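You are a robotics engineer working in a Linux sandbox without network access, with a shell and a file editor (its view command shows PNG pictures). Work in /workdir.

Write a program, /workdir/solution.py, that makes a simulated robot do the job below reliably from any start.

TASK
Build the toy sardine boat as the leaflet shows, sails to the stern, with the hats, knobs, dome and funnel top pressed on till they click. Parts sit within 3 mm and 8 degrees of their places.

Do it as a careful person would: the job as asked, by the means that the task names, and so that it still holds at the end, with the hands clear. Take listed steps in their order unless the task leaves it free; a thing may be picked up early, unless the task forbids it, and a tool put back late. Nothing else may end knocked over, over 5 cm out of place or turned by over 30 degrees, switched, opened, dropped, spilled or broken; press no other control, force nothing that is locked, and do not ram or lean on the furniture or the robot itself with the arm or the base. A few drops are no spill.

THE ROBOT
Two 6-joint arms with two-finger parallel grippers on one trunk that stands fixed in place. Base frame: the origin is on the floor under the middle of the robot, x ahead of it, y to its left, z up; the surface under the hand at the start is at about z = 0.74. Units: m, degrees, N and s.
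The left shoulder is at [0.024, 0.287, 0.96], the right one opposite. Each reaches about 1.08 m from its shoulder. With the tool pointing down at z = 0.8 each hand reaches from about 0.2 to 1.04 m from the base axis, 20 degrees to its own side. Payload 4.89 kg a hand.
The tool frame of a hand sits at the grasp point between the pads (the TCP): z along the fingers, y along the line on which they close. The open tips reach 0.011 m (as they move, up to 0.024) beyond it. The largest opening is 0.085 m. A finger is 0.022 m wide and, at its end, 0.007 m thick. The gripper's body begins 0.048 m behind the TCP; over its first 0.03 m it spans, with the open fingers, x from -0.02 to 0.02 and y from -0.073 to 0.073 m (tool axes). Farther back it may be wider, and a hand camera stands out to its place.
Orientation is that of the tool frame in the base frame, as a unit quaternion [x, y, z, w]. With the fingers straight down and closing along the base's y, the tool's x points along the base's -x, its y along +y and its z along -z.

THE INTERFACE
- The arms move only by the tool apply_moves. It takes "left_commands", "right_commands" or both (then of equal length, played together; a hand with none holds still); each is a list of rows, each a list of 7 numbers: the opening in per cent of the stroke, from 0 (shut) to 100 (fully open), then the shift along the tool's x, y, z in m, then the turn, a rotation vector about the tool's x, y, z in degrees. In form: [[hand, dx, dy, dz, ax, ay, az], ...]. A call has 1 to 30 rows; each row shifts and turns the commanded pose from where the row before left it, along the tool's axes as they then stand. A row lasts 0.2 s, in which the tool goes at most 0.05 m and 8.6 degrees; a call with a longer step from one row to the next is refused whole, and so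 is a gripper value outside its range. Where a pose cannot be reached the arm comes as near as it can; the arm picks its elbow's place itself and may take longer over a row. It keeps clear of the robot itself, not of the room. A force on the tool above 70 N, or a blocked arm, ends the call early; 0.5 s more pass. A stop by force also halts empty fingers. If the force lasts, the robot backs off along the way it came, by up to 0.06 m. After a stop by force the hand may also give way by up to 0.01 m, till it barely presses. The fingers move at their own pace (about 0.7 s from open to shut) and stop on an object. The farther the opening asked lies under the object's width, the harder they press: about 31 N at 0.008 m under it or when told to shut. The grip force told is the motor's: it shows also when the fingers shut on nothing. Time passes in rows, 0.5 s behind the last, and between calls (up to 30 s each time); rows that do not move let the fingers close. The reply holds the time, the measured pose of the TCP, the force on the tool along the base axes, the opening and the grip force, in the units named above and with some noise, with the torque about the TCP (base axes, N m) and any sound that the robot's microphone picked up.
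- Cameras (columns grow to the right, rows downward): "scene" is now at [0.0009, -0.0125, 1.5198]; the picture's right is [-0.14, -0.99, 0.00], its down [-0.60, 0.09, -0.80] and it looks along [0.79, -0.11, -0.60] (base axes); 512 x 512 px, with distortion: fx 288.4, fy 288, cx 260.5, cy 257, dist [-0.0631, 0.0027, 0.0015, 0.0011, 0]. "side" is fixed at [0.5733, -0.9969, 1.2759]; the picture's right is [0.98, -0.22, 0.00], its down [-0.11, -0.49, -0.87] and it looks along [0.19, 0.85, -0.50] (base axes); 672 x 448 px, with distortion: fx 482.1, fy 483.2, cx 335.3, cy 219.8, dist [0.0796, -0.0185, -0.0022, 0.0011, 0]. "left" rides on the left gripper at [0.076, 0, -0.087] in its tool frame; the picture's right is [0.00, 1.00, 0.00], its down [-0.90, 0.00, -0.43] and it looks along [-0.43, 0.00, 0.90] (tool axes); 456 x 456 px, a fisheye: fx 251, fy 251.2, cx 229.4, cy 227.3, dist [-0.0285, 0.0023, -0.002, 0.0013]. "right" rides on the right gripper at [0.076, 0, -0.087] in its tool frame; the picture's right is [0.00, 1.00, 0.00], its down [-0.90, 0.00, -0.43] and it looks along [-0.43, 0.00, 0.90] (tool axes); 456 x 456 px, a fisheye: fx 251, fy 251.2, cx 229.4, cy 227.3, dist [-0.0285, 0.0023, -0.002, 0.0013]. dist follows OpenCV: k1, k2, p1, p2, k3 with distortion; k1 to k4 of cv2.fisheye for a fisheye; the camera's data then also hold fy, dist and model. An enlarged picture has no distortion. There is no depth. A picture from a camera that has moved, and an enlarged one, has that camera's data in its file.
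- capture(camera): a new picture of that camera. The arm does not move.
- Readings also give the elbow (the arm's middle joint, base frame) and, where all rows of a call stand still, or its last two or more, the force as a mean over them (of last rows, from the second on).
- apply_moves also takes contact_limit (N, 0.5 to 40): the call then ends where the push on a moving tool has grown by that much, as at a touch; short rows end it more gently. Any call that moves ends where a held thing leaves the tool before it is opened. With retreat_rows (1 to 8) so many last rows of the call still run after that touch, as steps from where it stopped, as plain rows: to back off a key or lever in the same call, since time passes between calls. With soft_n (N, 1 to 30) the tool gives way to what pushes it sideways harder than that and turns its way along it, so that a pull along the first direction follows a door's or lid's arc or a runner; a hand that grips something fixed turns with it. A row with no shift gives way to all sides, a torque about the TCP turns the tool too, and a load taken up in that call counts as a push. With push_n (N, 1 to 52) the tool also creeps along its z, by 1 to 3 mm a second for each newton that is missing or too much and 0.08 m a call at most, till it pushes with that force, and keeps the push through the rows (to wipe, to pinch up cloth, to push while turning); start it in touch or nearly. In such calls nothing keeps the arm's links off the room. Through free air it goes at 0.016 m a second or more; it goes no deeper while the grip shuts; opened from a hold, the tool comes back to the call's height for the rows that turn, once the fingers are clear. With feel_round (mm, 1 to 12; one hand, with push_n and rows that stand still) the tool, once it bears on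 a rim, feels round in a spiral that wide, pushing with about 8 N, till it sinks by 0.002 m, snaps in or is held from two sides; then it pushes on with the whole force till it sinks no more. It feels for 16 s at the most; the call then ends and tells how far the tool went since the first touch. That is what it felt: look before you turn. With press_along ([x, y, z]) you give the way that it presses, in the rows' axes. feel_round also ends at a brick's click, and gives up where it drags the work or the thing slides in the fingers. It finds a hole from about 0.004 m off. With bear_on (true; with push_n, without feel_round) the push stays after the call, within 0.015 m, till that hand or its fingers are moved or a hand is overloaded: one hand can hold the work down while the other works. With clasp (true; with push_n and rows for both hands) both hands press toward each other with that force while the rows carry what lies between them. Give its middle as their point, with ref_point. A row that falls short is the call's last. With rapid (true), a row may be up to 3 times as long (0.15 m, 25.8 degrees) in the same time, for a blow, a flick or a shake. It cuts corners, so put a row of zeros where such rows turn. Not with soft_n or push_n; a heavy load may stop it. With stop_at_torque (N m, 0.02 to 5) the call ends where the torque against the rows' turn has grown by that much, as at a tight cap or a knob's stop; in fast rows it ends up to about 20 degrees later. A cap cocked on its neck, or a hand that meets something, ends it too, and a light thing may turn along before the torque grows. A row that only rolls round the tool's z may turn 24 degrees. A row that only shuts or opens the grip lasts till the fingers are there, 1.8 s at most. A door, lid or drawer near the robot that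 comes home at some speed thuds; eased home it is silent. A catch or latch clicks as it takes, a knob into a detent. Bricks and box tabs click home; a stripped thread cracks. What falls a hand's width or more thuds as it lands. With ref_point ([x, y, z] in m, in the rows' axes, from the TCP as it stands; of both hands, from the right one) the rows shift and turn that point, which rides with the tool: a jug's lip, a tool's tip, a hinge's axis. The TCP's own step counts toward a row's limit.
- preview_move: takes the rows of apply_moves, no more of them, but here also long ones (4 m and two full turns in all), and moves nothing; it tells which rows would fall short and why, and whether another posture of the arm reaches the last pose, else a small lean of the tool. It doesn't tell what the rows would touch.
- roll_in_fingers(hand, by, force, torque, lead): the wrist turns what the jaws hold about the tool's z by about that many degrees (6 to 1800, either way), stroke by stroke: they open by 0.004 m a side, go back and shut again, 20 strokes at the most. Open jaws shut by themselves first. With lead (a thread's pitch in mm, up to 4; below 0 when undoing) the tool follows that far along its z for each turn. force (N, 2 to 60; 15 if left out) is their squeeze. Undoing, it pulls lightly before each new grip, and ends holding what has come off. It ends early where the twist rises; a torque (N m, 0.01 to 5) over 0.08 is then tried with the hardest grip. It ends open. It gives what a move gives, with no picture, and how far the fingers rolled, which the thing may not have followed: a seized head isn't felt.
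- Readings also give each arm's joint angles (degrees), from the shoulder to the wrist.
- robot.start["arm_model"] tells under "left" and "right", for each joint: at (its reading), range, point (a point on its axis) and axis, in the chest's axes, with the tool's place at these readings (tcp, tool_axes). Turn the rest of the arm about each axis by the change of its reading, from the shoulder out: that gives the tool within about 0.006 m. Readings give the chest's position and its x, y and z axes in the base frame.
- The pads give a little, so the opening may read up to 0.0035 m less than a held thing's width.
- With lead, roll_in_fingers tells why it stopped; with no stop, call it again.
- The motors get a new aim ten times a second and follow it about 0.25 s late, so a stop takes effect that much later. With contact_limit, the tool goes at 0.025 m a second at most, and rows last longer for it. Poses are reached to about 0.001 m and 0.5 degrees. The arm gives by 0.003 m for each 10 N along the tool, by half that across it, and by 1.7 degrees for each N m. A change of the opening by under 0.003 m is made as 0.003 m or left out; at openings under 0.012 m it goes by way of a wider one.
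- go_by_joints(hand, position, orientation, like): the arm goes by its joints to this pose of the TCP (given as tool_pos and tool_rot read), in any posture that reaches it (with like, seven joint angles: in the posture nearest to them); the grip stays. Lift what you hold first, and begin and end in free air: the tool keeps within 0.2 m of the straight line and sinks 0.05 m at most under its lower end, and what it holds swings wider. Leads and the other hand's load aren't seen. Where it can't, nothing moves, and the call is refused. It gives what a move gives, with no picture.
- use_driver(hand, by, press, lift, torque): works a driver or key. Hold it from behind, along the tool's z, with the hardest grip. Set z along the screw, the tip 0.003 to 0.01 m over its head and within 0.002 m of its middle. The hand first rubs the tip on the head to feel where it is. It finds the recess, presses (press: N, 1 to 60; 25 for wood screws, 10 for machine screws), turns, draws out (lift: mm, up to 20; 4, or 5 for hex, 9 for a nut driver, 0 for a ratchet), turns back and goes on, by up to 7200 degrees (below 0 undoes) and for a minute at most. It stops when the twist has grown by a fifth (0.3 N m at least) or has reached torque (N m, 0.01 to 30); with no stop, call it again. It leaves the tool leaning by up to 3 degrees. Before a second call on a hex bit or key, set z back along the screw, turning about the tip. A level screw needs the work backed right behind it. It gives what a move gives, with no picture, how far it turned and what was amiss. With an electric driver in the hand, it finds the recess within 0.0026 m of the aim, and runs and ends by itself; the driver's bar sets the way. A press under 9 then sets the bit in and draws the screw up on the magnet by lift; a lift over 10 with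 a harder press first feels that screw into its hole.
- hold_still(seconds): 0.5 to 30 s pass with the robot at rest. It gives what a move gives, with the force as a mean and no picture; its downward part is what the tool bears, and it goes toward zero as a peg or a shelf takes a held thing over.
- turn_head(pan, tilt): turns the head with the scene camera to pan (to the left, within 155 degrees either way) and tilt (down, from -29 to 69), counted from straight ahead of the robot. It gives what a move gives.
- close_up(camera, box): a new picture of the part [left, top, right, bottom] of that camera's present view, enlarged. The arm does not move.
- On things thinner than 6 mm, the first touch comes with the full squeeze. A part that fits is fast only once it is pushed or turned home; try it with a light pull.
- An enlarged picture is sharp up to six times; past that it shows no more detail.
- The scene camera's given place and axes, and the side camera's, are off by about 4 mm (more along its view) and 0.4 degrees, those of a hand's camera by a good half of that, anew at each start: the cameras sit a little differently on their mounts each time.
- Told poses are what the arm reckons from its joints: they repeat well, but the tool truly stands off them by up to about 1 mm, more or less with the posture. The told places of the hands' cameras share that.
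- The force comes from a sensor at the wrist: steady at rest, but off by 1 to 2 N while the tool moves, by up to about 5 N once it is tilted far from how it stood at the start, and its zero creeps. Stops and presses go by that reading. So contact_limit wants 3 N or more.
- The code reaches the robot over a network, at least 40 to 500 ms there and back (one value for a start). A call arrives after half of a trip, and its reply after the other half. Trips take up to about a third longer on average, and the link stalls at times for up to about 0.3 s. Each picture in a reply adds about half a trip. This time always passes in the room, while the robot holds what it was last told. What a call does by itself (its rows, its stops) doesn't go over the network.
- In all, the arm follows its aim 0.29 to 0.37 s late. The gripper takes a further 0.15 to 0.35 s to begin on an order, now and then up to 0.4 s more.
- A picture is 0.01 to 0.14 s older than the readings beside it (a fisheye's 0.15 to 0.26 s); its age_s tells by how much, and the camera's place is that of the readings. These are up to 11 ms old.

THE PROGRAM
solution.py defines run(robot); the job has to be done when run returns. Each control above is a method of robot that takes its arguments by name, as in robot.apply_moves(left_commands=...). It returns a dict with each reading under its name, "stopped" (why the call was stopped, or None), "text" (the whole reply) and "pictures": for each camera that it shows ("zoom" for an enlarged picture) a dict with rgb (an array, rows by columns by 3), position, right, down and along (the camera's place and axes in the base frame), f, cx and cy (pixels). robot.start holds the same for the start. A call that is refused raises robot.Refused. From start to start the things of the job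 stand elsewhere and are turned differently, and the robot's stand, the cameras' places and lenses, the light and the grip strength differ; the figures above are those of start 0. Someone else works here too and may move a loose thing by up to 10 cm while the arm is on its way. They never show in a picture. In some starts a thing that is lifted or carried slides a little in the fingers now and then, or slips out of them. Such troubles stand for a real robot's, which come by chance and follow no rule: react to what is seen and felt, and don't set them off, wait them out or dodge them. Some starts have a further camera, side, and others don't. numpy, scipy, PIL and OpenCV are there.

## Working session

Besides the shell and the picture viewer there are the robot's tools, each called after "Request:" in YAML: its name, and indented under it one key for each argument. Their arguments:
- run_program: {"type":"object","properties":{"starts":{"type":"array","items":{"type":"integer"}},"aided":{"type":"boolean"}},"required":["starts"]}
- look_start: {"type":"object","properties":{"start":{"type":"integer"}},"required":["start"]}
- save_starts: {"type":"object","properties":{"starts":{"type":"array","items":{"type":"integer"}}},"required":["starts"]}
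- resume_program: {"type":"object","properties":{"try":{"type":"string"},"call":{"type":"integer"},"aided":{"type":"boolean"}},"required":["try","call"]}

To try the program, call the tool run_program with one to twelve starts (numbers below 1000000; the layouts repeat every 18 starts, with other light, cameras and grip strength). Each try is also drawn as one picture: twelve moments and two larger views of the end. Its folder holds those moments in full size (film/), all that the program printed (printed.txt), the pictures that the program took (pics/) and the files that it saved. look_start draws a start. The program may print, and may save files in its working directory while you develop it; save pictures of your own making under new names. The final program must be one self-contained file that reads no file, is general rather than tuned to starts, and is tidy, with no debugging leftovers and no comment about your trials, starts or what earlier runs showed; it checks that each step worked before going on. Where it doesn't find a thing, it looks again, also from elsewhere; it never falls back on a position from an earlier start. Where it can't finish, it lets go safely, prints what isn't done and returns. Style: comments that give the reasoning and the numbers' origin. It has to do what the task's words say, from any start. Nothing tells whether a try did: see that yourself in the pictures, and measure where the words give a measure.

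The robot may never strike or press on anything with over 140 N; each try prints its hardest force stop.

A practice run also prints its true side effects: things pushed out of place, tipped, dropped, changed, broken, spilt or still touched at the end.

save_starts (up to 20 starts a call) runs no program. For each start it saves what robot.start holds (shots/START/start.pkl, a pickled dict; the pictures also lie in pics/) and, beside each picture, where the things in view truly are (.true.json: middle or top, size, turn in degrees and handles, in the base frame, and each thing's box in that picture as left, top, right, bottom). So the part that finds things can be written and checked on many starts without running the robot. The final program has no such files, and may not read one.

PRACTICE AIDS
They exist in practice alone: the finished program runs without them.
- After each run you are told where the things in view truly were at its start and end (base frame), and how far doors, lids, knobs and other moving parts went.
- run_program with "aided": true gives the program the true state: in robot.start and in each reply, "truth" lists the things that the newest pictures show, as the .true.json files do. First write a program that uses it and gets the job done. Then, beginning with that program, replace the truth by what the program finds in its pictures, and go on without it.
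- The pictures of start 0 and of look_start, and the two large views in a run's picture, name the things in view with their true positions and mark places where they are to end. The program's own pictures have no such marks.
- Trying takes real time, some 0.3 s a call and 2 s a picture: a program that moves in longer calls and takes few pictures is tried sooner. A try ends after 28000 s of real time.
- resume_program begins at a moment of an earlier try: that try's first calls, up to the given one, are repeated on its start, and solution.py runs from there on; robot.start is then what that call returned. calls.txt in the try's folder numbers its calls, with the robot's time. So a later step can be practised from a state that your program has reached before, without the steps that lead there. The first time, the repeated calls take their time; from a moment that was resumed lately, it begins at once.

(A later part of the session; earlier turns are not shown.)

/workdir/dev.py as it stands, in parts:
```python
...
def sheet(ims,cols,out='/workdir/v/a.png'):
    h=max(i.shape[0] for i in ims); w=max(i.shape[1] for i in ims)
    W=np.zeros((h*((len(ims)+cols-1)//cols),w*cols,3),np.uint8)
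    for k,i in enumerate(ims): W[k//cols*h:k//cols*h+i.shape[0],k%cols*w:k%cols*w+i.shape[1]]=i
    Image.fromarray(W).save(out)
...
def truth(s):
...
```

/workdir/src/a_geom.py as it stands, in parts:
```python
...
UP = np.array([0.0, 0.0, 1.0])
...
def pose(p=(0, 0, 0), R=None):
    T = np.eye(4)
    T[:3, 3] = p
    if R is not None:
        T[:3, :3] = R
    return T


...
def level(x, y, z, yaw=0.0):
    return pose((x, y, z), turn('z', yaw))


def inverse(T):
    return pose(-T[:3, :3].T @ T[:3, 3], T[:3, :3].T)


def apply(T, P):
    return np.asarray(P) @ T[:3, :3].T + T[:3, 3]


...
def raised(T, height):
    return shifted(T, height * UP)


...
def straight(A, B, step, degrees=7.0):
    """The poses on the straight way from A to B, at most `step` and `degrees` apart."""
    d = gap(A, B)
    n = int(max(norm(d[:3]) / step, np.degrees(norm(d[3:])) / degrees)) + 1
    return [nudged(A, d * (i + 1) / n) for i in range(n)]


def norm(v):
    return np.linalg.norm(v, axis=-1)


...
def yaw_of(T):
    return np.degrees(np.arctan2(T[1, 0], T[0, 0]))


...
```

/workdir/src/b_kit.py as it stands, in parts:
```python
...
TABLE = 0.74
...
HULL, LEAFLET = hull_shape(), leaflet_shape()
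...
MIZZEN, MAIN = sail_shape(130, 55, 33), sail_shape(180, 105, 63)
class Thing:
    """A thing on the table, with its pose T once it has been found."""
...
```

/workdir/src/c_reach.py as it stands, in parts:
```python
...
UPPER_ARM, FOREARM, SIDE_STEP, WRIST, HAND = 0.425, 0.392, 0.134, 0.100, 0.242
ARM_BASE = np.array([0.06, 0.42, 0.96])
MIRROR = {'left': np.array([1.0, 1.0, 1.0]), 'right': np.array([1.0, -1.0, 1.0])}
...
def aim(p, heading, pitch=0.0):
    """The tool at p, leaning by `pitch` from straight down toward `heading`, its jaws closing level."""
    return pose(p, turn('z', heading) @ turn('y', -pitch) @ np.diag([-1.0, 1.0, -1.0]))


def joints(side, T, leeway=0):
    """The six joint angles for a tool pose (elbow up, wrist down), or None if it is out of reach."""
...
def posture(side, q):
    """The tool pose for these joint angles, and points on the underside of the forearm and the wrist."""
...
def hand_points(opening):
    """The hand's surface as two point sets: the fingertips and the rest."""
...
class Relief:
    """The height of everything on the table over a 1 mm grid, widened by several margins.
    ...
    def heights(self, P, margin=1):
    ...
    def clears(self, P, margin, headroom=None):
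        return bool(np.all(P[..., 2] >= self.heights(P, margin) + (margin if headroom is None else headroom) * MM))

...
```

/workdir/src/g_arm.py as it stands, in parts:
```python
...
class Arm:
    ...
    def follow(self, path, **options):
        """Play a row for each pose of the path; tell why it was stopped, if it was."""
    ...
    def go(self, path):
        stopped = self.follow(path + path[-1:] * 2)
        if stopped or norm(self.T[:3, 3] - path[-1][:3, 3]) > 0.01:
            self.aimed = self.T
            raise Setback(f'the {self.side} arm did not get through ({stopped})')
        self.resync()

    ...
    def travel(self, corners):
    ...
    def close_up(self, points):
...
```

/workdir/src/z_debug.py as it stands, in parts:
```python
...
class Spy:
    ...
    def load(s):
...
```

Request:
resume_program:
  try: "029_start230"
  call: 180

```text
start 230: the program ran to its end; ended at 385 s after 1 calls; force stops 0; side effects: none; picture: runs/030_start230/film.png
truly, at the start (base frame, m): boat hull middle [0.875, -0.05, 0.805], turned -84.0 degrees; boat cabin middle [0.689, 0.397, 0.752], turned -1.0 degrees; boat wheelhouse middle [0.733, 0.274, 0.751], turned -91.0 degrees; wheelhouse roof middle [0.784, 0.419, 0.744], turned -78.0 degrees; boat funnel middle [0.964, 0.435, 0.753], turned 70.0 degrees; red boat lamp middle [0.811, 0.25, 0.749], turned -135.0 degrees; green boat lamp middle [0.938, -0.302, 0.749], turned -136.0 degrees; boat lifebuoy middle [0.729, 0.081, 0.744], turned -136.0 degrees; sardine block middle [0.737, -0.274, 0.749], turned 1.0 degrees; sardine block middle [0.706, -0.469, 0.749], turned 130.0 degrees; toy skipper middle [0.726, -0.357, 0.764], turned -73.0 degrees; toy deckhand middle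 [0.779, -0.485, 0.764], turned 40.0 degrees; main sail middle [0.864, -0.355, 0.844], turned -168.0 degrees; mizzen sail middle [0.909, 0.252, 0.82], turned -146.0 degrees; funnel top middle [0.908, 0.348, 0.746], turned 37.0 degrees; radar dome middle [0.765, 0.013, 0.751], turned -157.0 degrees
truly, at the end (base frame, m): boat hull middle [0.876, -0.049, 0.805], turned -84.0 degrees; boat cabin middle [0.87, 0.01, 0.794], turned 96.0 degrees; boat wheelhouse middle [0.869, 0.011, 0.817], turned -84.0 degrees; wheelhouse roof middle [0.869, 0.011, 0.832], turned -84.0 degrees; boat funnel middle [0.868, 0.029, 0.849], turned 5.0 degrees; red boat lamp middle [0.811, 0.25, 0.749], turned -135.0 degrees; green boat lamp middle [0.942, -0.302, 0.749], turned -137.0 degrees; boat lifebuoy middle [0.89, -0.198, 0.786], turned 153.0 degrees; sardine block middle [0.88, -0.098, 0.791], turned 96.0 degrees; sardine block middle [0.877, -0.061, 0.791], turned -84.0 degrees; toy skipper middle [0.726, -0.357, 0.764], turned -73.0 degrees; toy deckhand middle [0.779, -0.485, 0.764], turned 40.0 degrees; main sail middle [0.864, -0.355, 0.844], turned -168.0 degrees; mizzen sail middle [0.909, 0.252, 0.82], turned -146.0 degrees; funnel top middle [0.868, 0.029, 0.868], turned 54.0 degrees; radar dome middle [0.872, -0.008, 0.847], turned 166.0 degrees
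None
clock: 383.3
left_tool_pos: [0.4195, 0.6, 0.9992]
left_tool_rot: [0.001, 1.0, -0.001, 0.001]
left_ft_force: [-0.5, 0.4, -0.7]
left_mean force: [-0.6, 0.5, -0.69]
left_moment: [-0.09, -0.08, -0.03]
left_opening: 0.0309
left_finger_force: 0.0
left_joint angles: [-46.1, -12.1, 0.0, 122.2, 110.1, 89.9, -46.2]
left_elbow: [0.0031, 0.351, 1.375]
right_tool_pos: [0.9379, -0.3002, 0.7966]
right_tool_rot: [0.477, 0.869, -0.063, 0.116]
right_ft_force: [0.8, 0.9, -0.6]
right_mean force: [0.8, 0.98, -0.88]
right_moment: [-0.15, 0.06, -0.04]
right_opening: 0.0221
right_finger_force: 0.0
right_joint angles: [2.7, 64.0, 0.0, 45.3, 117.0, 103.1, 59.4]
right_elbow: [0.4412, -0.3951, 1.1459]
right joints allow a turn about the tool's z of: [110.0, -230.0]
chest position: [0.0002, 0.0001, 0.9599]
chest axes: [[1.0, 0.0, 0.0], [0.0, 1.0, 0.0], [0.0, 0.0, 1.0]]
head pan, tilt: [0.0, 42.1]
hardest press of base, trunk or arm so far: 40 N
clock: 384.9
left_tool_pos: [0.4196, 0.6, 0.9992]
left_tool_rot: [0.001, 1.0, -0.001, 0.001]
left_ft_force: [-0.7, 0.7, -0.7]
left_mean force: [-0.57, 0.5, -0.73]
left_moment: [-0.11, -0.11, -0.02]
left_opening: 0.0309
left_finger_force: 0.2
left_joint angles: [-46.1, -12.2, 0.0, 122.2, 110.1, 89.9, -46.2]
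left_elbow: [0.0031, 0.351, 1.375]
right_tool_pos: [0.9379, -0.3002, 0.7965]
right_tool_rot: [0.477, 0.869, -0.063, 0.116]
right_ft_force: [0.7, 1.2, -0.5]
right_mean force: [0.89, 1.06, -0.92]
right_moment: [-0.18, 0.05, -0.05]
right_opening: 0.0221
right_finger_force: 0.1
right_joint angles: [2.7, 64.0, 0.0, 45.3, 117.1, 103.1, 59.4]
right_elbow: [0.4412, -0.3951, 1.1459]
chest position: [0.0002, 0.0001, 0.9599]
chest axes: [[1.0, 0.0, 0.0], [0.0, 1.0, 0.0], [0.0, 0.0, 1.0]]
head pan, tilt: [0.0, 42.1]
hardest press of base, trunk or arm so far: 40 N
```

```bash
cd /workdir && cp final_029.py solution.py
```

```text
(no output)
```

```bash
cd /workdir && grep -h "hardest press" runs/*/log.txt runs/*/printed.txt 2>/dev/null | grep -o "so far: [0-9]* N" | sort | uniq -c | sort -rn | head; grep -l "hardest press" runs/*/log.txt | wc -l; python3 - <<'E'
import pickle
S=pickle.load(open('/workdir/shots/0/start.pkl','rb')); print([k for k in S])
E
cat > solution.py <<'E'
def run(robot):
    def show(r):
        print(r.get('stopped'), [l for l in r['text'].split('\n') if not l.startswith(('left', 'chest', 'head'))])
    show(robot.start)
    print(list(robot.start))
    show(robot.apply_moves(right_commands=[[0, 0, 0, 0, 0, 0, 0]] * 2))
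    show(robot.hold_still(seconds=1))
    robot.close_up(camera='right', box=[150, 230, 310, 390])
E
```

```text
      2 so far: 40 N
0
['stopped', 'text', 'clock', 'left_tool_pos', 'left_tool_rot', 'left_ft_force', 'left_moment', 'left_opening', 'left_finger_force', 'left_joint angles', 'left_elbow', 'right_tool_pos', 'right_tool_rot', 'right_ft_force', 'right_moment', 'right_opening', 'right_finger_force', 'right_joint angles', 'right_elbow', 'chest position', 'chest axes', 'head pan, tilt', 'pictures', 'arm_model']
```

Request:
resume_program:
  try: "029_start230"
  call: 177

```text
start 230: the program ran to its end; ended at 381 s after 3 calls; force stops 0; side effects: sb green lamp is still touched; picture: runs/031_start230/film.png
truly, at the start (base frame, m): boat hull middle [0.875, -0.05, 0.805], turned -84.0 degrees; boat cabin middle [0.689, 0.397, 0.752], turned -1.0 degrees; boat wheelhouse middle [0.733, 0.274, 0.751], turned -91.0 degrees; wheelhouse roof middle [0.784, 0.419, 0.744], turned -78.0 degrees; boat funnel middle [0.964, 0.435, 0.753], turned 70.0 degrees; red boat lamp middle [0.811, 0.25, 0.749], turned -135.0 degrees; green boat lamp middle [0.938, -0.302, 0.749], turned -136.0 degrees; boat lifebuoy middle [0.729, 0.081, 0.744], turned -136.0 degrees; sardine block middle [0.737, -0.274, 0.749], turned 1.0 degrees; sardine block middle [0.706, -0.469, 0.749], turned 130.0 degrees; toy skipper middle [0.726, -0.357, 0.764], turned -73.0 degrees; toy deckhand middle [0.779, -0.485, 0.764], turned 40.0 degrees; main sail middle [0.864, -0.355, 0.844], turned -168.0 degrees; mizzen sail middle [0.909, 0.252, 0.82], turned -146.0 degrees; funnel top middle [0.908, 0.348, 0.746], turned 37.0 degrees; radar dome middle [0.765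, 0.013, 0.751], turned -157.0 degrees
truly, at the end (base frame, m): boat hull middle [0.876, -0.049, 0.805], turned -84.0 degrees; boat cabin middle [0.87, 0.01, 0.794], turned 96.0 degrees; boat wheelhouse middle [0.869, 0.011, 0.817], turned -84.0 degrees; wheelhouse roof middle [0.869, 0.011, 0.832], turned -84.0 degrees; boat funnel middle [0.868, 0.029, 0.849], turned 5.0 degrees; red boat lamp middle [0.811, 0.25, 0.749], turned -135.0 degrees; green boat lamp middle [0.942, -0.302, 0.749], turned -137.0 degrees; boat lifebuoy middle [0.89, -0.198, 0.786], turned 153.0 degrees; sardine block middle [0.88, -0.098, 0.791], turned 96.0 degrees; sardine block middle [0.877, -0.061, 0.791], turned -84.0 degrees; toy skipper middle [0.726, -0.357, 0.764], turned -73.0 degrees; toy deckhand middle [0.779, -0.485, 0.764], turned 40.0 degrees; main sail middle [0.864, -0.354, 0.844], turned -168.0 degrees; mizzen sail middle [0.909, 0.252, 0.82], turned -146.0 degrees; funnel top middle [0.868, 0.029, 0.868], turned 54.0 degrees; radar dome middle [0.872, -0.008, 0.847], turned 166.0 degrees
None ['clock: 377.8', 'right_tool_pos: [0.9393, -0.3001, 0.7816]', 'right_tool_rot: [0.482, 0.866, -0.062, 0.119]', 'right_ft_force: [1.1, 0.9, -0.8]', 'right_moment: [-0.14, 0.08, -0.02]', 'right_opening: 0.0269', 'right_finger_force: 0.0', 'right_joint angles: [2.6, 65.3, 0.0, 45.3, 118.5, 103.2, 59.9]', 'right_elbow: [0.4452, -0.3951, 1.138]', "right joints allow a turn about the tool's z of: [110.0, -230.0]", 'the right forearm leant on something, up to 37 N', 'hardest press of base, trunk or arm so far: 37 N']
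['stopped', 'text', 'clock', 'left_tool_pos', 'left_tool_rot', 'left_ft_force', 'left_moment', 'left_opening', 'left_finger_force', 'left_joint angles', 'left_elbow', 'right_tool_pos', 'right_tool_rot', 'right_ft_force', 'right_moment', 'right_opening', 'right_finger_force', 'right_joint angles', 'right_elbow', "right joints allow a turn about the tool's z of", 'the right forearm leant on something, up to 37 N', 'chest position', 'chest axes', 'head pan, tilt', 'hardest press of base, trunk or arm so far', 'pictures', 'arm_model']
None ['clock: 379.3', 'right_tool_pos: [0.9391, -0.2993, 0.7837]', 'right_tool_rot: [0.478, 0.868, -0.061, 0.12]', 'right_ft_force: [0.5, 2.0, 19.3]', 'right_mean force: [0.64, 1.57, 12.67]', 'right_moment: [-0.08, 0.12, -0.07]', 'right_opening: 0.0', 'right_finger_force: 17.1', 'right_joint angles: [2.7, 64.9, 0.0, 45.8, 118.9, 103.1, 59.4]', 'right_elbow: [0.4441, -0.3951, 1.1399]', "right joints allow a turn about the tool's z of: [110.0, -230.0]", 'the right forearm leant on something, up to 40 N', 'hardest press of base, trunk or arm so far: 40 N']
None ['clock: 380.9', 'right_tool_pos: [0.9391, -0.2993, 0.7837]', 'right_tool_rot: [0.478, 0.868, -0.061, 0.12]', 'right_ft_force: [0.3, 2.0, 18.9]', 'right_mean force: [0.38, 1.96, 19.13]', 'right_moment: [-0.08, 0.09, -0.06]', 'right_opening: 0.0', 'right_finger_force: 16.7', 'right_joint angles: [2.7, 64.9, 0.0, 45.8, 118.9, 103.1, 59.4]', 'right_elbow: [0.4441, -0.3951, 1.1399]', 'hardest press of base, trunk or arm so far: 40 N']
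```

```bash
cd /workdir && cp final_029.py solution.py
```

```text
(no output)
```

```bash
cd /workdir && cat > t25.py <<'E'
from dev import *
q=np.array([2.6,65.3,45.3,118.5,103.2,59.9]); side='right'
T=pose((0.9393,-0.3001,0.7816),Rotation.from_quat([0.482,0.866,-0.062,0.119]).as_matrix())
print('my q',joints(side,T), 'fk',posture(side,q)[0][:3,3])
swing,shoulder,elbow,tip,lean,roll=np.radians(q)*(-1,1,1,1,1,1)
out,across=np.array([np.cos(swing),np.sin(swing),0]),np.array([-np.sin(swing),np.cos(swing),0])
joint=ARM_BASE+UPPER_ARM*(np.sin(shoulder)*out+np.cos(shoulder)*UP)
fore=np.sin(shoulder+elbow)*out+np.cos(shoulder+elbow)*UP
end=joint+FOREARM*fore
sail=Thing('s',MAIN,None); sail.T=level(0.864,-0.355,0.752,-168)@pose((0.0502,0,0))
M=MIRROR[side]
print('joint',joint*M,'end',end*M)
for n,P in (('masthead',(0,0,.187)),('peak',(-.063,0,.155))):
    P=apply(sail.T,P); d=P*M-end; print(n,P,'along fore',d@fore*1e3,'across',d@across*1e3,'normal',d@np.cross(fore,across)*1e3, 'radial', norm(d-(d@across)*across)*1e3)
arm=posture(side,q)[1]; R=Relief([sail])
for m in (1,8,16): print(m,(arm[:,2]-R.heights(arm,m)).min()*1e3)
E
python3 t25.py; ls runs/031_start230/film
```

```text
my q [  2.68  65.04  45.63 118.69 103.22  59.95] fk [ 0.94 -0.3   0.78]
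joint [ 0.45 -0.4   1.14] end [ 0.81 -0.39  1.  ]
masthead [ 0.81 -0.37  0.94] along fore 24.66389956355656 across -20.262281275946982 normal -55.5453912140731 radial 60.77498191530486
peak [ 0.88 -0.35  0.91] along fore 94.10271992521633 across -30.551816897169168 normal -63.63091429429106 radial 113.59672156911536
1 27.671598787463726
8 20.671569700397075
16 20.671569700397075
00_0s.png
01_23s.png
02_69s.png
03_93s.png
04_111s.png
05_137s.png
06_162s.png
07_193s.png
08_226s.png
09_278s.png
10_334s.png
11_381s.png
```

```bash
cd /workdir && ls runs/031_start230/pics | head -20; python3 - <<'E'
from dev import *
im=np.array(Image.open('runs/031_start230/film/11_381s.png').convert('RGB')); print(im.shape)
f=np.array(Image.open('runs/031_start230/film.png').convert('RGB'))
h,w=im.shape[:2]
sheet([cv2.resize(im[int(.2*h):int(.7*h),int(.45*w):int(.95*w)],(640,640),interpolation=cv2.INTER_CUBIC),cv2.resize(f[600:1000,760:1160],(640,640))],2)
E
```

```text
213_zoom.json
213_zoom.png
(400, 640, 3)
```

View /workdir/v/a.png

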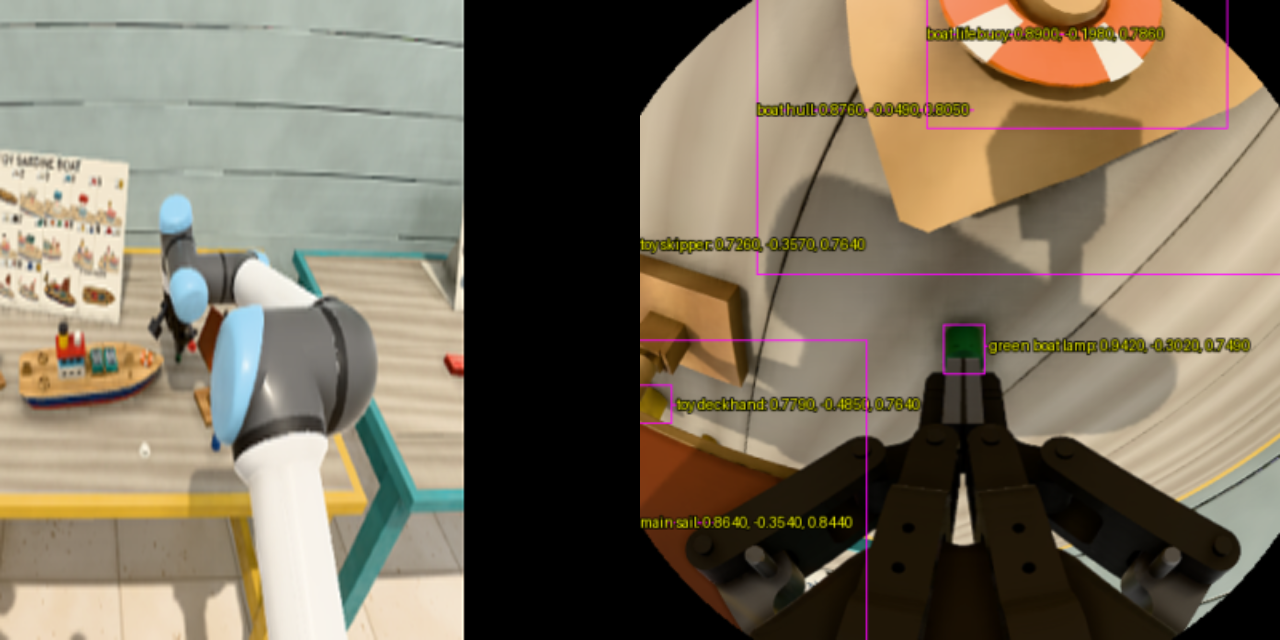

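```bash
cd /workdir && python3 - <<'E'
from dev import *
for s in range(18):
    h,parts=truth(s); m=[p for p in parts if p.name=='main sail'][0]
    if m.T is not None: print(s,m.T[:2,3],round(yaw_of(m.T)),'hull',h.T[:2,3])
E
```

```text
0 [ 0.82 -0.41] 171 hull [ 0.86 -0.11]
1 [ 0.76 -0.38] -161 hull [ 0.93 -0.09]
2 [ 0.81 -0.1 ] 175 hull [0.91 0.23]
3 [ 0.83 -0.31] 173 hull [0.89 0.03]
4 [ 0.95 -0.4 ] -157 hull [ 0.87 -0.05]
5 [ 0.74 -0.25] 149 hull [0.93 0.04]
6 [ 0.89 -0.37] -157 hull [0.89 0.07]
7 [ 0.97 -0.15] 145 hull [0.95 0.14]
8 [ 0.89 -0.17] 170 hull [0.9  0.12]
9 [ 1.   -0.23] -142 hull [0.91 0.07]
10 [ 0.91 -0.37] -160 hull [ 0.94 -0.  ]
11 [ 0.78 -0.24] 175 hull [0.92 0.14]
12 [ 0.9  -0.36] -172 hull [ 0.98 -0.01]
13 [ 0.89 -0.28] 153 hull [0.88 0.08]
14 [ 0.81 -0.37] -168 hull [ 0.88 -0.05]
15 [ 0.85 -0.24] 178 hull [0.9  0.03]
16 [ 0.88 -0.32] 179 hull [0.88 0.05]
17 [ 0.89 -0.32] -151 hull [0.85 0.05]
```

```bash
cd /workdir && cat > xp0.py <<'E'
def frames(q):
    swing,shoulder,elbow,tip,lean,roll=np.radians(q)*(-1,1,1,1,1,1); M=MIRROR['right']
    out,across=np.array([np.cos(swing),np.sin(swing),0]),np.array([-np.sin(swing),np.cos(swing),0])
    joint=ARM_BASE+UPPER_ARM*(np.sin(shoulder)*out+np.cos(shoulder)*UP)
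    fore=np.sin(shoulder+elbow)*out+np.cos(shoulder+elbow)*UP
    end=joint+FOREARM*fore; link=np.cos(tip-shoulder-elbow)*out+np.sin(tip-shoulder-elbow)*UP
    return end*M,fore*M,across*M,link*M
E
cat > t26.py <<'E'
from dev import *
exec(open('xp0.py').read())
from scipy.optimize import least_squares
h,parts=truth(1); m=[p for p in parts if p.name=='main sail'][0]; top=apply(m.T,(0,0,.187))
lf=Thing('l',LEAFLET,None); lf.T=level(h.T[0,3]+.17,h.T[1,3],TABLE)
R=Relief([h,lf]+[p for p in parts if p.T is not None]+[p.holder for p in parts if p.holder and p.holder.T is not None])
probes=[(-.12,0,0),(-.06,0,0),(0,0,0),(.03,0,0),(-.06,.03,0),(-.06,-.03,0),(0,.03,0),(0,-.03,0),(0,-.06,0),(0,-.09,0),(0,-.134,0),(0,-.134,-.03),(0,-.134,.05),(0,-.16,0)]
out=[]
for a,b,c in probes:
    best=None
    for pitch,heading in itertools.product((30,20,40,10),(0,-20,20,-40)):
        def tool(hh):
            def f(p):
                q=joints('right',aim(p,heading,pitch),np.inf); end,fore,across,link=frames(q); return end+a*fore+b*across+c*link-top-hh*UP
            r=least_squares(f,(0.9,-0.25,0.85)); return aim(r.x,heading,pitch) if r.cost<1e-9 else None
        T=tool(0.04)
        if T is None or joints('right',T) is None or joints('right',raised(T,0.07)) is None: continue
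        if all(R.clears(apply(T,P),8) for P in hand_points(0)): best=T;break
    print((a,b,c),pitch,heading,None if best is None else (best[:3,3],joints('right',best)))
    if best is not None: out.append(((a,b,c),best.tolist()))
open('xp1.py','w').write(f'PROBES={out!r}\nTOP=np.array({top.tolist()})\n'+'''
def run(robot):
    arm=Arm(robot,'right'); arm.jaws=0; last={}
    read=arm.read
    def spy(r): last.update(r=r); read(r)
    arm.read=spy
    for name,T in PROBES:
        T=np.array(T); high=raised(T,0.07)
        arm.go(straight(arm.aimed,high,0.03)); arm.go(straight(arm.aimed,raised(T,0.04),0.02)); hit=None
        for h in np.arange(0.038,-0.012,-0.0025):
            arm.follow([raised(T,h)]); r=last['r']
            said=[l for l in r['text'].split('\\n') if 'leant' in l]
            if said or r['stopped'] or arm.T[2,3]-T[2,3]-h>0.002: hit=said; break
        q=np.delete(r['right_joint angles'],2); end,fore,across,link=frames(joints('right',arm.T,np.inf)); d=TOP-end; n=np.cross(fore,across); e=d+SIDE_STEP*across
        print(name,'fore a,b,n',np.round([d@fore*1e3,d@across*1e3,d@n*1e3]),'w2 link,b,n',np.round([e@link*1e3,e@across*1e3,e@np.cross(link,across)*1e3]),'short %.1f'%((arm.T[2,3]-T[2,3]-h)*1e3),hit,r['stopped'])
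        arm.go(straight(arm.aimed,high,0.02))
''')
E
python3 t26.py && cat src/[a-g]_*.py xp0.py xp1.py > solution.py
```

```text
(-0.12, 0, 0) 10 -40 None
(-0.06, 0, 0) 30 0 (array([ 1.01, -0.24,  0.79]), array([  2.93,  68.59,  45.63, 144.18,  91.46,   2.53]))
(0, 0, 0) 40 0 (array([ 0.98, -0.25,  0.86]), array([  2.93,  58.6 ,  62.49, 161.05,  91.88,   2.24]))
(0.03, 0, 0) 30 0 (array([ 0.93, -0.25,  0.84]), array([  2.93,  54.16,  68.84, 152.97,  91.46,   2.53]))
(-0.06, 0.03, 0) 30 -20 (array([ 1.  , -0.25,  0.79]), array([  5.39,  68.47,  45.89, 141.91, 102.38,  22.34]))
(-0.06, -0.03, 0) 30 0 (array([ 1.02, -0.28,  0.79]), array([  0.46,  68.47,  45.89, 144.36,  90.23,   0.4 ]))
(0, 0.03, 0) 40 0 (array([ 0.97, -0.21,  0.86]), array([  5.39,  58.52,  62.67, 161.06,  93.46,   4.13]))
(0, -0.03, 0) 30 0 (array([ 0.96, -0.28,  0.82]), array([  0.46,  58.52,  62.67, 151.18,  90.23,   0.4 ]))
(0, -0.06, 0) 30 0 (array([ 0.97, -0.31,  0.82]), array([ -2.  ,  58.27,  63.19, 151.44,  89.  ,  -1.73]))
(0, -0.09, 0) 10 -40 None
(0, -0.134, 0) 30 0 (array([ 0.96, -0.4 ,  0.82]), array([ -8.13,  56.95,  65.92, 152.62,  85.94,  -7.06]))
(0, -0.134, -0.03) 30 0 (array([ 0.99, -0.4 ,  0.83]), array([ -8.13,  59.23,  58.7 , 147.67,  85.94,  -7.06]))
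(0, -0.134, 0.05) 40 -40 (array([ 0.92, -0.49,  0.82]), array([ -8.13,  54.77,  75.84, 166.09, 109.84,  25.46]))
(0, -0.16, 0) 30 0 (array([ 0.96, -0.43,  0.82]), array([-10.32,  56.26,  67.35, 153.21,  84.86,  -8.96]))
```

```bash
cd /workdir && ls -d runs/*_start1 runs/*_start181 runs/*_start217; head -4 runs/023_start217/calls.txt
```

```text
runs/010_start1
runs/011_start1
runs/014_start181
runs/023_start217
1 0.1 s capture
2 0.2 s capture
3 1.8 s hold_still
4 5.8 s apply_moves
```

Request:
resume_program:
  try: "023_start217"
  call: 2

```text
start 217: the program ran to its end; ended at 245 s after 227 calls; force stops 0; side effects: sb main holder was pushed out of place; picture: runs/032_start217/film.png
truly, at the start (base frame, m): boat hull middle [0.925, -0.091, 0.805], turned -83.0 degrees; boat cabin middle [0.708, 0.332, 0.752], turned 102.0 degrees; boat wheelhouse middle [0.921, 0.407, 0.751], turned -106.0 degrees; wheelhouse roof middle [0.722, 0.124, 0.744], turned 42.0 degrees; boat funnel middle [0.777, 0.364, 0.753], turned -176.0 degrees; red boat lamp middle [0.988, 0.199, 0.749], turned 94.0 degrees; green boat lamp middle [0.689, -0.168, 0.749], turned 4.0 degrees; boat lifebuoy middle [0.746, -0.251, 0.744], turned 68.0 degrees; sardine block middle [0.746, -0.022, 0.749], turned 101.0 degrees; sardine block middle [0.644, -0.263, 0.749], turned 85.0 degrees; toy skipper middle [0.855, -0.557, 0.764], turned 147.0 degrees; toy deckhand middle [0.675, -0.551, 0.764], turned 44.0 degrees; main sail middle [0.805, -0.368, 0.844], turned -161.0 degrees; mizzen sail middle [0.856, 0.271, 0.82], turned 172.0 degrees; funnel top middle [0.718, 0.416, 0.746], turned -116.0 degrees; radar dome middle [0.793, 0.199, 0.751], turned -70.0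 degrees
truly, at the end (base frame, m): boat hull middle [0.925, -0.091, 0.805], turned -83.0 degrees; boat cabin middle [0.708, 0.332, 0.752], turned 102.0 degrees; boat wheelhouse middle [0.921, 0.407, 0.751], turned -106.0 degrees; wheelhouse roof middle [0.722, 0.124, 0.744], turned 42.0 degrees; boat funnel middle [0.777, 0.364, 0.753], turned -176.0 degrees; red boat lamp middle [0.988, 0.199, 0.749], turned 94.0 degrees; green boat lamp middle [0.838, -0.007, 0.749], turned 92.0 degrees; boat lifebuoy middle [0.746, -0.251, 0.744], turned 68.0 degrees; sardine block middle [0.746, -0.022, 0.749], turned 101.0 degrees; sardine block middle [0.644, -0.263, 0.749], turned 85.0 degrees; toy skipper middle [0.855, -0.557, 0.764], turned 147.0 degrees; toy deckhand middle [0.675, -0.551, 0.764], turned 44.0 degrees; main sail middle [0.754, -0.229, 0.756], turned -160.0 degrees; mizzen sail middle [0.856, 0.271, 0.82], turned 172.0 degrees; funnel top middle [0.718, 0.416, 0.746], turned -116.0 degrees; radar dome middle [0.793, 0.199, 0.751], turned -70.0 degrees
(-0.06, 0, 0) fore a,b,n [-34.  -0.  60.] w2 link,b,n [-69. 134.  10.] short 2.3 ['the right forearm leant on something, up to 7 N'] None
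(0, 0, 0) fore a,b,n [30. -0. 56.] w2 link,b,n [-41. 134.  48.] short 2.8 ['the right forearm leant on something, up to 10 N'] None
(0.03, 0, 0) fore a,b,n [53. -1. 39.] w2 link,b,n [-10. 133.  65.] short 1.7 ['the right forearm leant on something, up to 9 N'] None
(-0.06, 0.03, 0) fore a,b,n [-36.  29.  54.] w2 link,b,n [-65. 163.   7.] short 0.7 ['the right forearm leant on something, up to 6 N'] None
(-0.06, -0.03, 0) fore a,b,n [-42. -30.  43.] w2 link,b,n [-60. 104.  -8.] short -0.3 ['the right forearm leant on something, up to 4 N'] None
(0, 0.03, 0) fore a,b,n [16. 31. 26.] w2 link,b,n [-19. 165.  23.] short 0.3 None None
(0, -0.03, 0) fore a,b,n [ 16. -30.  24.] w2 link,b,n [-14. 104.  25.] short -0.4 None None
(0, -0.06, 0) fore a,b,n [ 15. -61.  25.] w2 link,b,n [-15.  73.  24.] short -0.9 None None
(0, -0.134, 0) fore a,b,n [  15. -134.   27.] w2 link,b,n [-17.  -0.  26.] short -0.4 None None
(0, -0.134, -0.03) fore a,b,n [  -3. -134.   53.] w2 link,b,n [-47.  -0.  26.] short -0.5 None None
(0, -0.134, 0.05) fore a,b,n [  32. -134.  -25.] w2 link,b,n [31. -0. 25.] short 0.3 None None
(0, -0.16, 0) fore a,b,n [  16. -160.   26.] w2 link,b,n [-16. -26.  26.] short -0.3 None None
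```

```bash
cd /workdir && cat > t26.py <<'E'
from dev import *
exec(open('xp0.py').read())
from scipy.optimize import least_squares
h,parts=truth(1); m=[p for p in parts if p.name=='main sail'][0]; top=apply(m.T,(0,0,.187))
lf=Thing('l',LEAFLET,None); lf.T=level(h.T[0,3]+.17,h.T[1,3],TABLE)
R=Relief([h,lf]+[p for p in parts if p.T is not None]+[p.holder for p in parts if p.holder and p.holder.T is not None])
probes=[('w',-.134,0,(20,30)),('w',-.1,0,(20,30,15)),('w',-.134,.05,(10,15,5,20)),('w',-.134,.1,(90,80,75)),('h',.04,0,(90,80,75)),('h',.08,0,(90,80,75)),('h',.105,0,(90,80,75)),('h',.13,0,(90,80,75)),('w',-.075,0,(20,30,15)),('w',-.134,-.02,(20,30)),('w',-.155,0,(20,30))]
out=[]
for kind,b,c,pitches in probes:
    best=None
    if b==-.134 and c==.1: continue
    for pitch,heading,roll in itertools.product(pitches,(0,-20,20,-40,40,-60),(0,) if kind=='w' else (150,-150)):
        def at(p): return aim(p,heading,pitch)@level(0,0,0,roll)
        def f(p):
            T=at(p); end,fore,across,link=frames(joints('right',T,np.inf))
            return (end+b*across+c*link if kind=='w' else T[:3,3]-(HAND-b)*T[:3,2])-top-0.04*UP
        r=least_squares(f,(0.9,-0.35,0.85)); T=at(r.x)
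        if r.cost>1e-9 or joints('right',T) is None or joints('right',raised(T,0.09)) is None: continue
        if all(R.clears(apply(T,P[P[:,2]>-.1]),8) for P in hand_points(0)): best=T;break
    print((kind,b,c),pitch,heading,None if best is None else (best[:3,3],joints('right',best)))
    if best is not None: out.append(((kind,b,c),best.tolist()))
out.sort(key=lambda o:(o[0][0]=='w' and o[0][1:] in((-.075,0),(-.134,-.02),(-.155,0)), o[0][0]=='h'))
open('xp1.py','w').write(f'PROBES={out!r}\nTOP=np.array({top.tolist()})\n'+'''
def run(robot):
    arm=Arm(robot,'right'); arm.jaws=0; last={}
    read=arm.read
    def spy(r): last.update(r=r); read(r)
    arm.read=spy
    for name,T in PROBES:
        T=np.array(T); high=raised(T,0.09)
        arm.travel([raised(arm.aimed,0.05),raised(high,0.03),high]); arm.go(straight(arm.aimed,raised(T,0.035),0.02)); hit=None
        for h in np.arange(0.033,-0.012,-0.002):
            arm.follow([raised(T,h)]); r=last['r']
            said=[l for l in r['text'].split('\\n') if 'leant' in l]
            if said or r['stopped'] or arm.T[2,3]-T[2,3]-h>0.002 or arm.force[2]>5: hit=said; break
        end,fore,across,link=frames(joints('right',arm.T,np.inf)); d=TOP-end; n=np.cross(fore,across); e=d+SIDE_STEP*across
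        print(name,'w2 link,b,n',np.round([e@link*1e3,e@across*1e3,e@np.cross(link,across)*1e3]),'tool',np.round(apply(inverse(arm.T),TOP)*1e3),'short %.1f'%((arm.T[2,3]-T[2,3]-h)*1e3),arm.force,hit,r['stopped'])
        arm.go(straight(arm.aimed,high,0.02))
''')
E
python3 t26.py && cat src/[a-g]_*.py xp0.py xp1.py > solution.py
```

```text
('w', -0.134, 0) 20 0 (array([ 0.93, -0.4 ,  0.79]), array([ -8.13,  56.95,  65.92, 142.69,  87.23,  -7.65]))
('w', -0.1, 0) 15 -60 None
('w', -0.134, 0.05) 20 -60 None
('h', 0.04, 0) 90 0 (array([ 0.96, -0.38,  0.98]), array([ -8.64,  61.58,  74.7 , 226.27,  81.36, 150.  ]))
('h', 0.08, 0) 90 0 (array([ 0.92, -0.38,  0.98]), array([ -9.21,  57.89,  83.64, 231.53,  80.79, 150.  ]))
('h', 0.105, 0) 90 0 (array([ 0.89, -0.38,  0.98]), array([ -9.6 ,  55.82,  88.85, 234.67,  80.4 , 150.  ]))
('h', 0.13, 0) 90 0 (array([ 0.87, -0.38,  0.98]), array([-10.03,  53.89,  93.84, 237.73,  79.97, 150.  ]))
('w', -0.075, 0) 20 -20 (array([ 0.93, -0.36,  0.78]), array([ -3.24,  58.08,  63.58, 140.87,  95.66,  15.8 ]))
('w', -0.134, -0.02) 20 0 (array([ 0.95, -0.4 ,  0.79]), array([ -8.13,  58.85,  60.83, 139.49,  87.23,  -7.65]))
('w', -0.155, 0) 20 0 (array([ 0.93, -0.42,  0.79]), array([ -9.9 ,  56.41,  67.06, 143.19,  86.63,  -9.31]))
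```

```bash
cd /workdir && sed -i "s/('w',-.134,.05,(10,15,5,20))/('w',-.134,.035,(20,25,30,35,40))/; s/((-.075,0),(-.134,-.02),(-.155,0))/((-.134,.035),(-.134,-.02),(-.155,0))/" t26.py && python3 t26.py | cut -c1-60 && cat src/[a-g]_*.py xp0.py xp1.py > solution.py
```

```text
('w', -0.134, 0) 20 0 (array([ 0.93, -0.4 ,  0.79]), array([
('w', -0.1, 0) 15 -60 None
('w', -0.134, 0.035) 30 -60 (array([ 0.88, -0.5 ,  0.79]), a
('h', 0.04, 0) 90 0 (array([ 0.96, -0.38,  0.98]), array([ -
('h', 0.08, 0) 90 0 (array([ 0.92, -0.38,  0.98]), array([ -
('h', 0.105, 0) 90 0 (array([ 0.89, -0.38,  0.98]), array([ 
('h', 0.13, 0) 90 0 (array([ 0.87, -0.38,  0.98]), array([-1
('w', -0.075, 0) 20 -20 (array([ 0.93, -0.36,  0.78]), array
('w', -0.134, -0.02) 20 0 (array([ 0.95, -0.4 ,  0.79]), arr
('w', -0.155, 0) 20 0 (array([ 0.93, -0.42,  0.79]), array([
```

Request:
resume_program:
  try: "023_start217"
  call: 2

```text
start 217: the program ran to its end; ended at 241 s after 207 calls; force stops 0; side effects: none; picture: runs/033_start217/film.png
truly, at the start (base frame, m): boat hull middle [0.925, -0.091, 0.805], turned -83.0 degrees; boat cabin middle [0.708, 0.332, 0.752], turned 102.0 degrees; boat wheelhouse middle [0.921, 0.407, 0.751], turned -106.0 degrees; wheelhouse roof middle [0.722, 0.124, 0.744], turned 42.0 degrees; boat funnel middle [0.777, 0.364, 0.753], turned -176.0 degrees; red boat lamp middle [0.988, 0.199, 0.749], turned 94.0 degrees; green boat lamp middle [0.689, -0.168, 0.749], turned 4.0 degrees; boat lifebuoy middle [0.746, -0.251, 0.744], turned 68.0 degrees; sardine block middle [0.746, -0.022, 0.749], turned 101.0 degrees; sardine block middle [0.644, -0.263, 0.749], turned 85.0 degrees; toy skipper middle [0.855, -0.557, 0.764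], turned 147.0 degrees; toy deckhand middle [0.675, -0.551, 0.764], turned 44.0 degrees; main sail middle [0.805, -0.368, 0.844], turned -161.0 degrees; mizzen sail middle [0.856, 0.271, 0.82], turned 172.0 degrees; funnel top middle [0.718, 0.416, 0.746], turned -116.0 degrees; radar dome middle [0.793, 0.199, 0.751], turned -70.0 degrees
truly, at the end (base frame, m): boat hull middle [0.925, -0.091, 0.805], turned -83.0 degrees; boat cabin middle [0.708, 0.332, 0.752], turned 102.0 degrees; boat wheelhouse middle [0.921, 0.407, 0.751], turned -106.0 degrees; wheelhouse roof middle [0.722, 0.124, 0.744], turned 42.0 degrees; boat funnel middle [0.777, 0.364, 0.753], turned -176.0 degrees; red boat lamp middle [0.988, 0.199, 0.749], turned 94.0 degrees; green boat lamp middle [0.689, -0.168, 0.749], turned 4.0 degrees; boat lifebuoy middle [0.746, -0.251, 0.744], turned 68.0 degrees; sardine block middle [0.746, -0.022, 0.749], turned 101.0 degrees; sardine block middle [0.644, -0.263, 0.749], turned 85.0 degrees; toy skipper middle [0.855, -0.557, 0.764], turned 147.0 degrees; toy deckhand middle [0.675, -0.551, 0.764], turned 44.0 degrees; main sail middle [0.806, -0.368, 0.844], turned -161.0 degrees; mizzen sail middle [0.856, 0.271, 0.82], turned 172.0 degrees; funnel top middle [0.718, 0.416, 0.746], turned -116.0 degrees; radar dome middle [0.793, 0.199, 0.751], turned -70.0 degrees
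('w', -0.134, 0) w2 link,b,n [-14.  -1.  38.] tool [ 113.   15. -204.] short 1.5 [-0.7  0.6  0.3] ['the right forearm leant on something, up to 8 N'] None
('w', -0.075, 0) w2 link,b,n [-12.  60.  35.] tool [  93.  -84. -201.] short 0.7 [-0.2 -0.1  1.8] ['the right forearm leant on something, up to 7 N'] None
('h', 0.04, 0) w2 link,b,n [57. -6. 40.] tool [ -37.  -21. -201.] short 2.2 [-0.4  0.7  0.2] ['the right wrist leant on something, up to 7 N'] None
('h', 0.08, 0) w2 link,b,n [ 63. -13.  80.] tool [ -32.  -18. -161.] short 2.2 [-0.8  0.8  4.9] [] None
('h', 0.105, 0) w2 link,b,n [ 63. -18. 104.] tool [ -32.  -19. -136.] short 2.8 [-1.5  0.9  6.5] [] None
('h', 0.13, 0) w2 link,b,n [ 63. -23. 129.] tool [ -32.  -18. -111.] short 2.6 [-1.5  1.   4.7] [] None
('w', -0.134, 0.035) w2 link,b,n [23.  1. 36.] tool [  62.  -48. -209.] short 1.1 [ 0.4 -0.4  3.6] ['the right forearm leant on something, up to 4 N'] None
('w', -0.134, -0.02) w2 link,b,n [-32.   1.  37.] tool [ 132.   14. -205.] short 0.6 [-0.3  0.1  0.5] ['the right forearm leant on something, up to 4 N'] None
('w', -0.155, 0) w2 link,b,n [-11. -20.  31.] tool [ 106.   36. -210.] short 0.9 [-0.4  0.6  0.6] ['the right forearm leant on something, up to 7 N'] None
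```

```bash
cd /workdir && cp final_029.py solution.py
```

```text
(no output)
```

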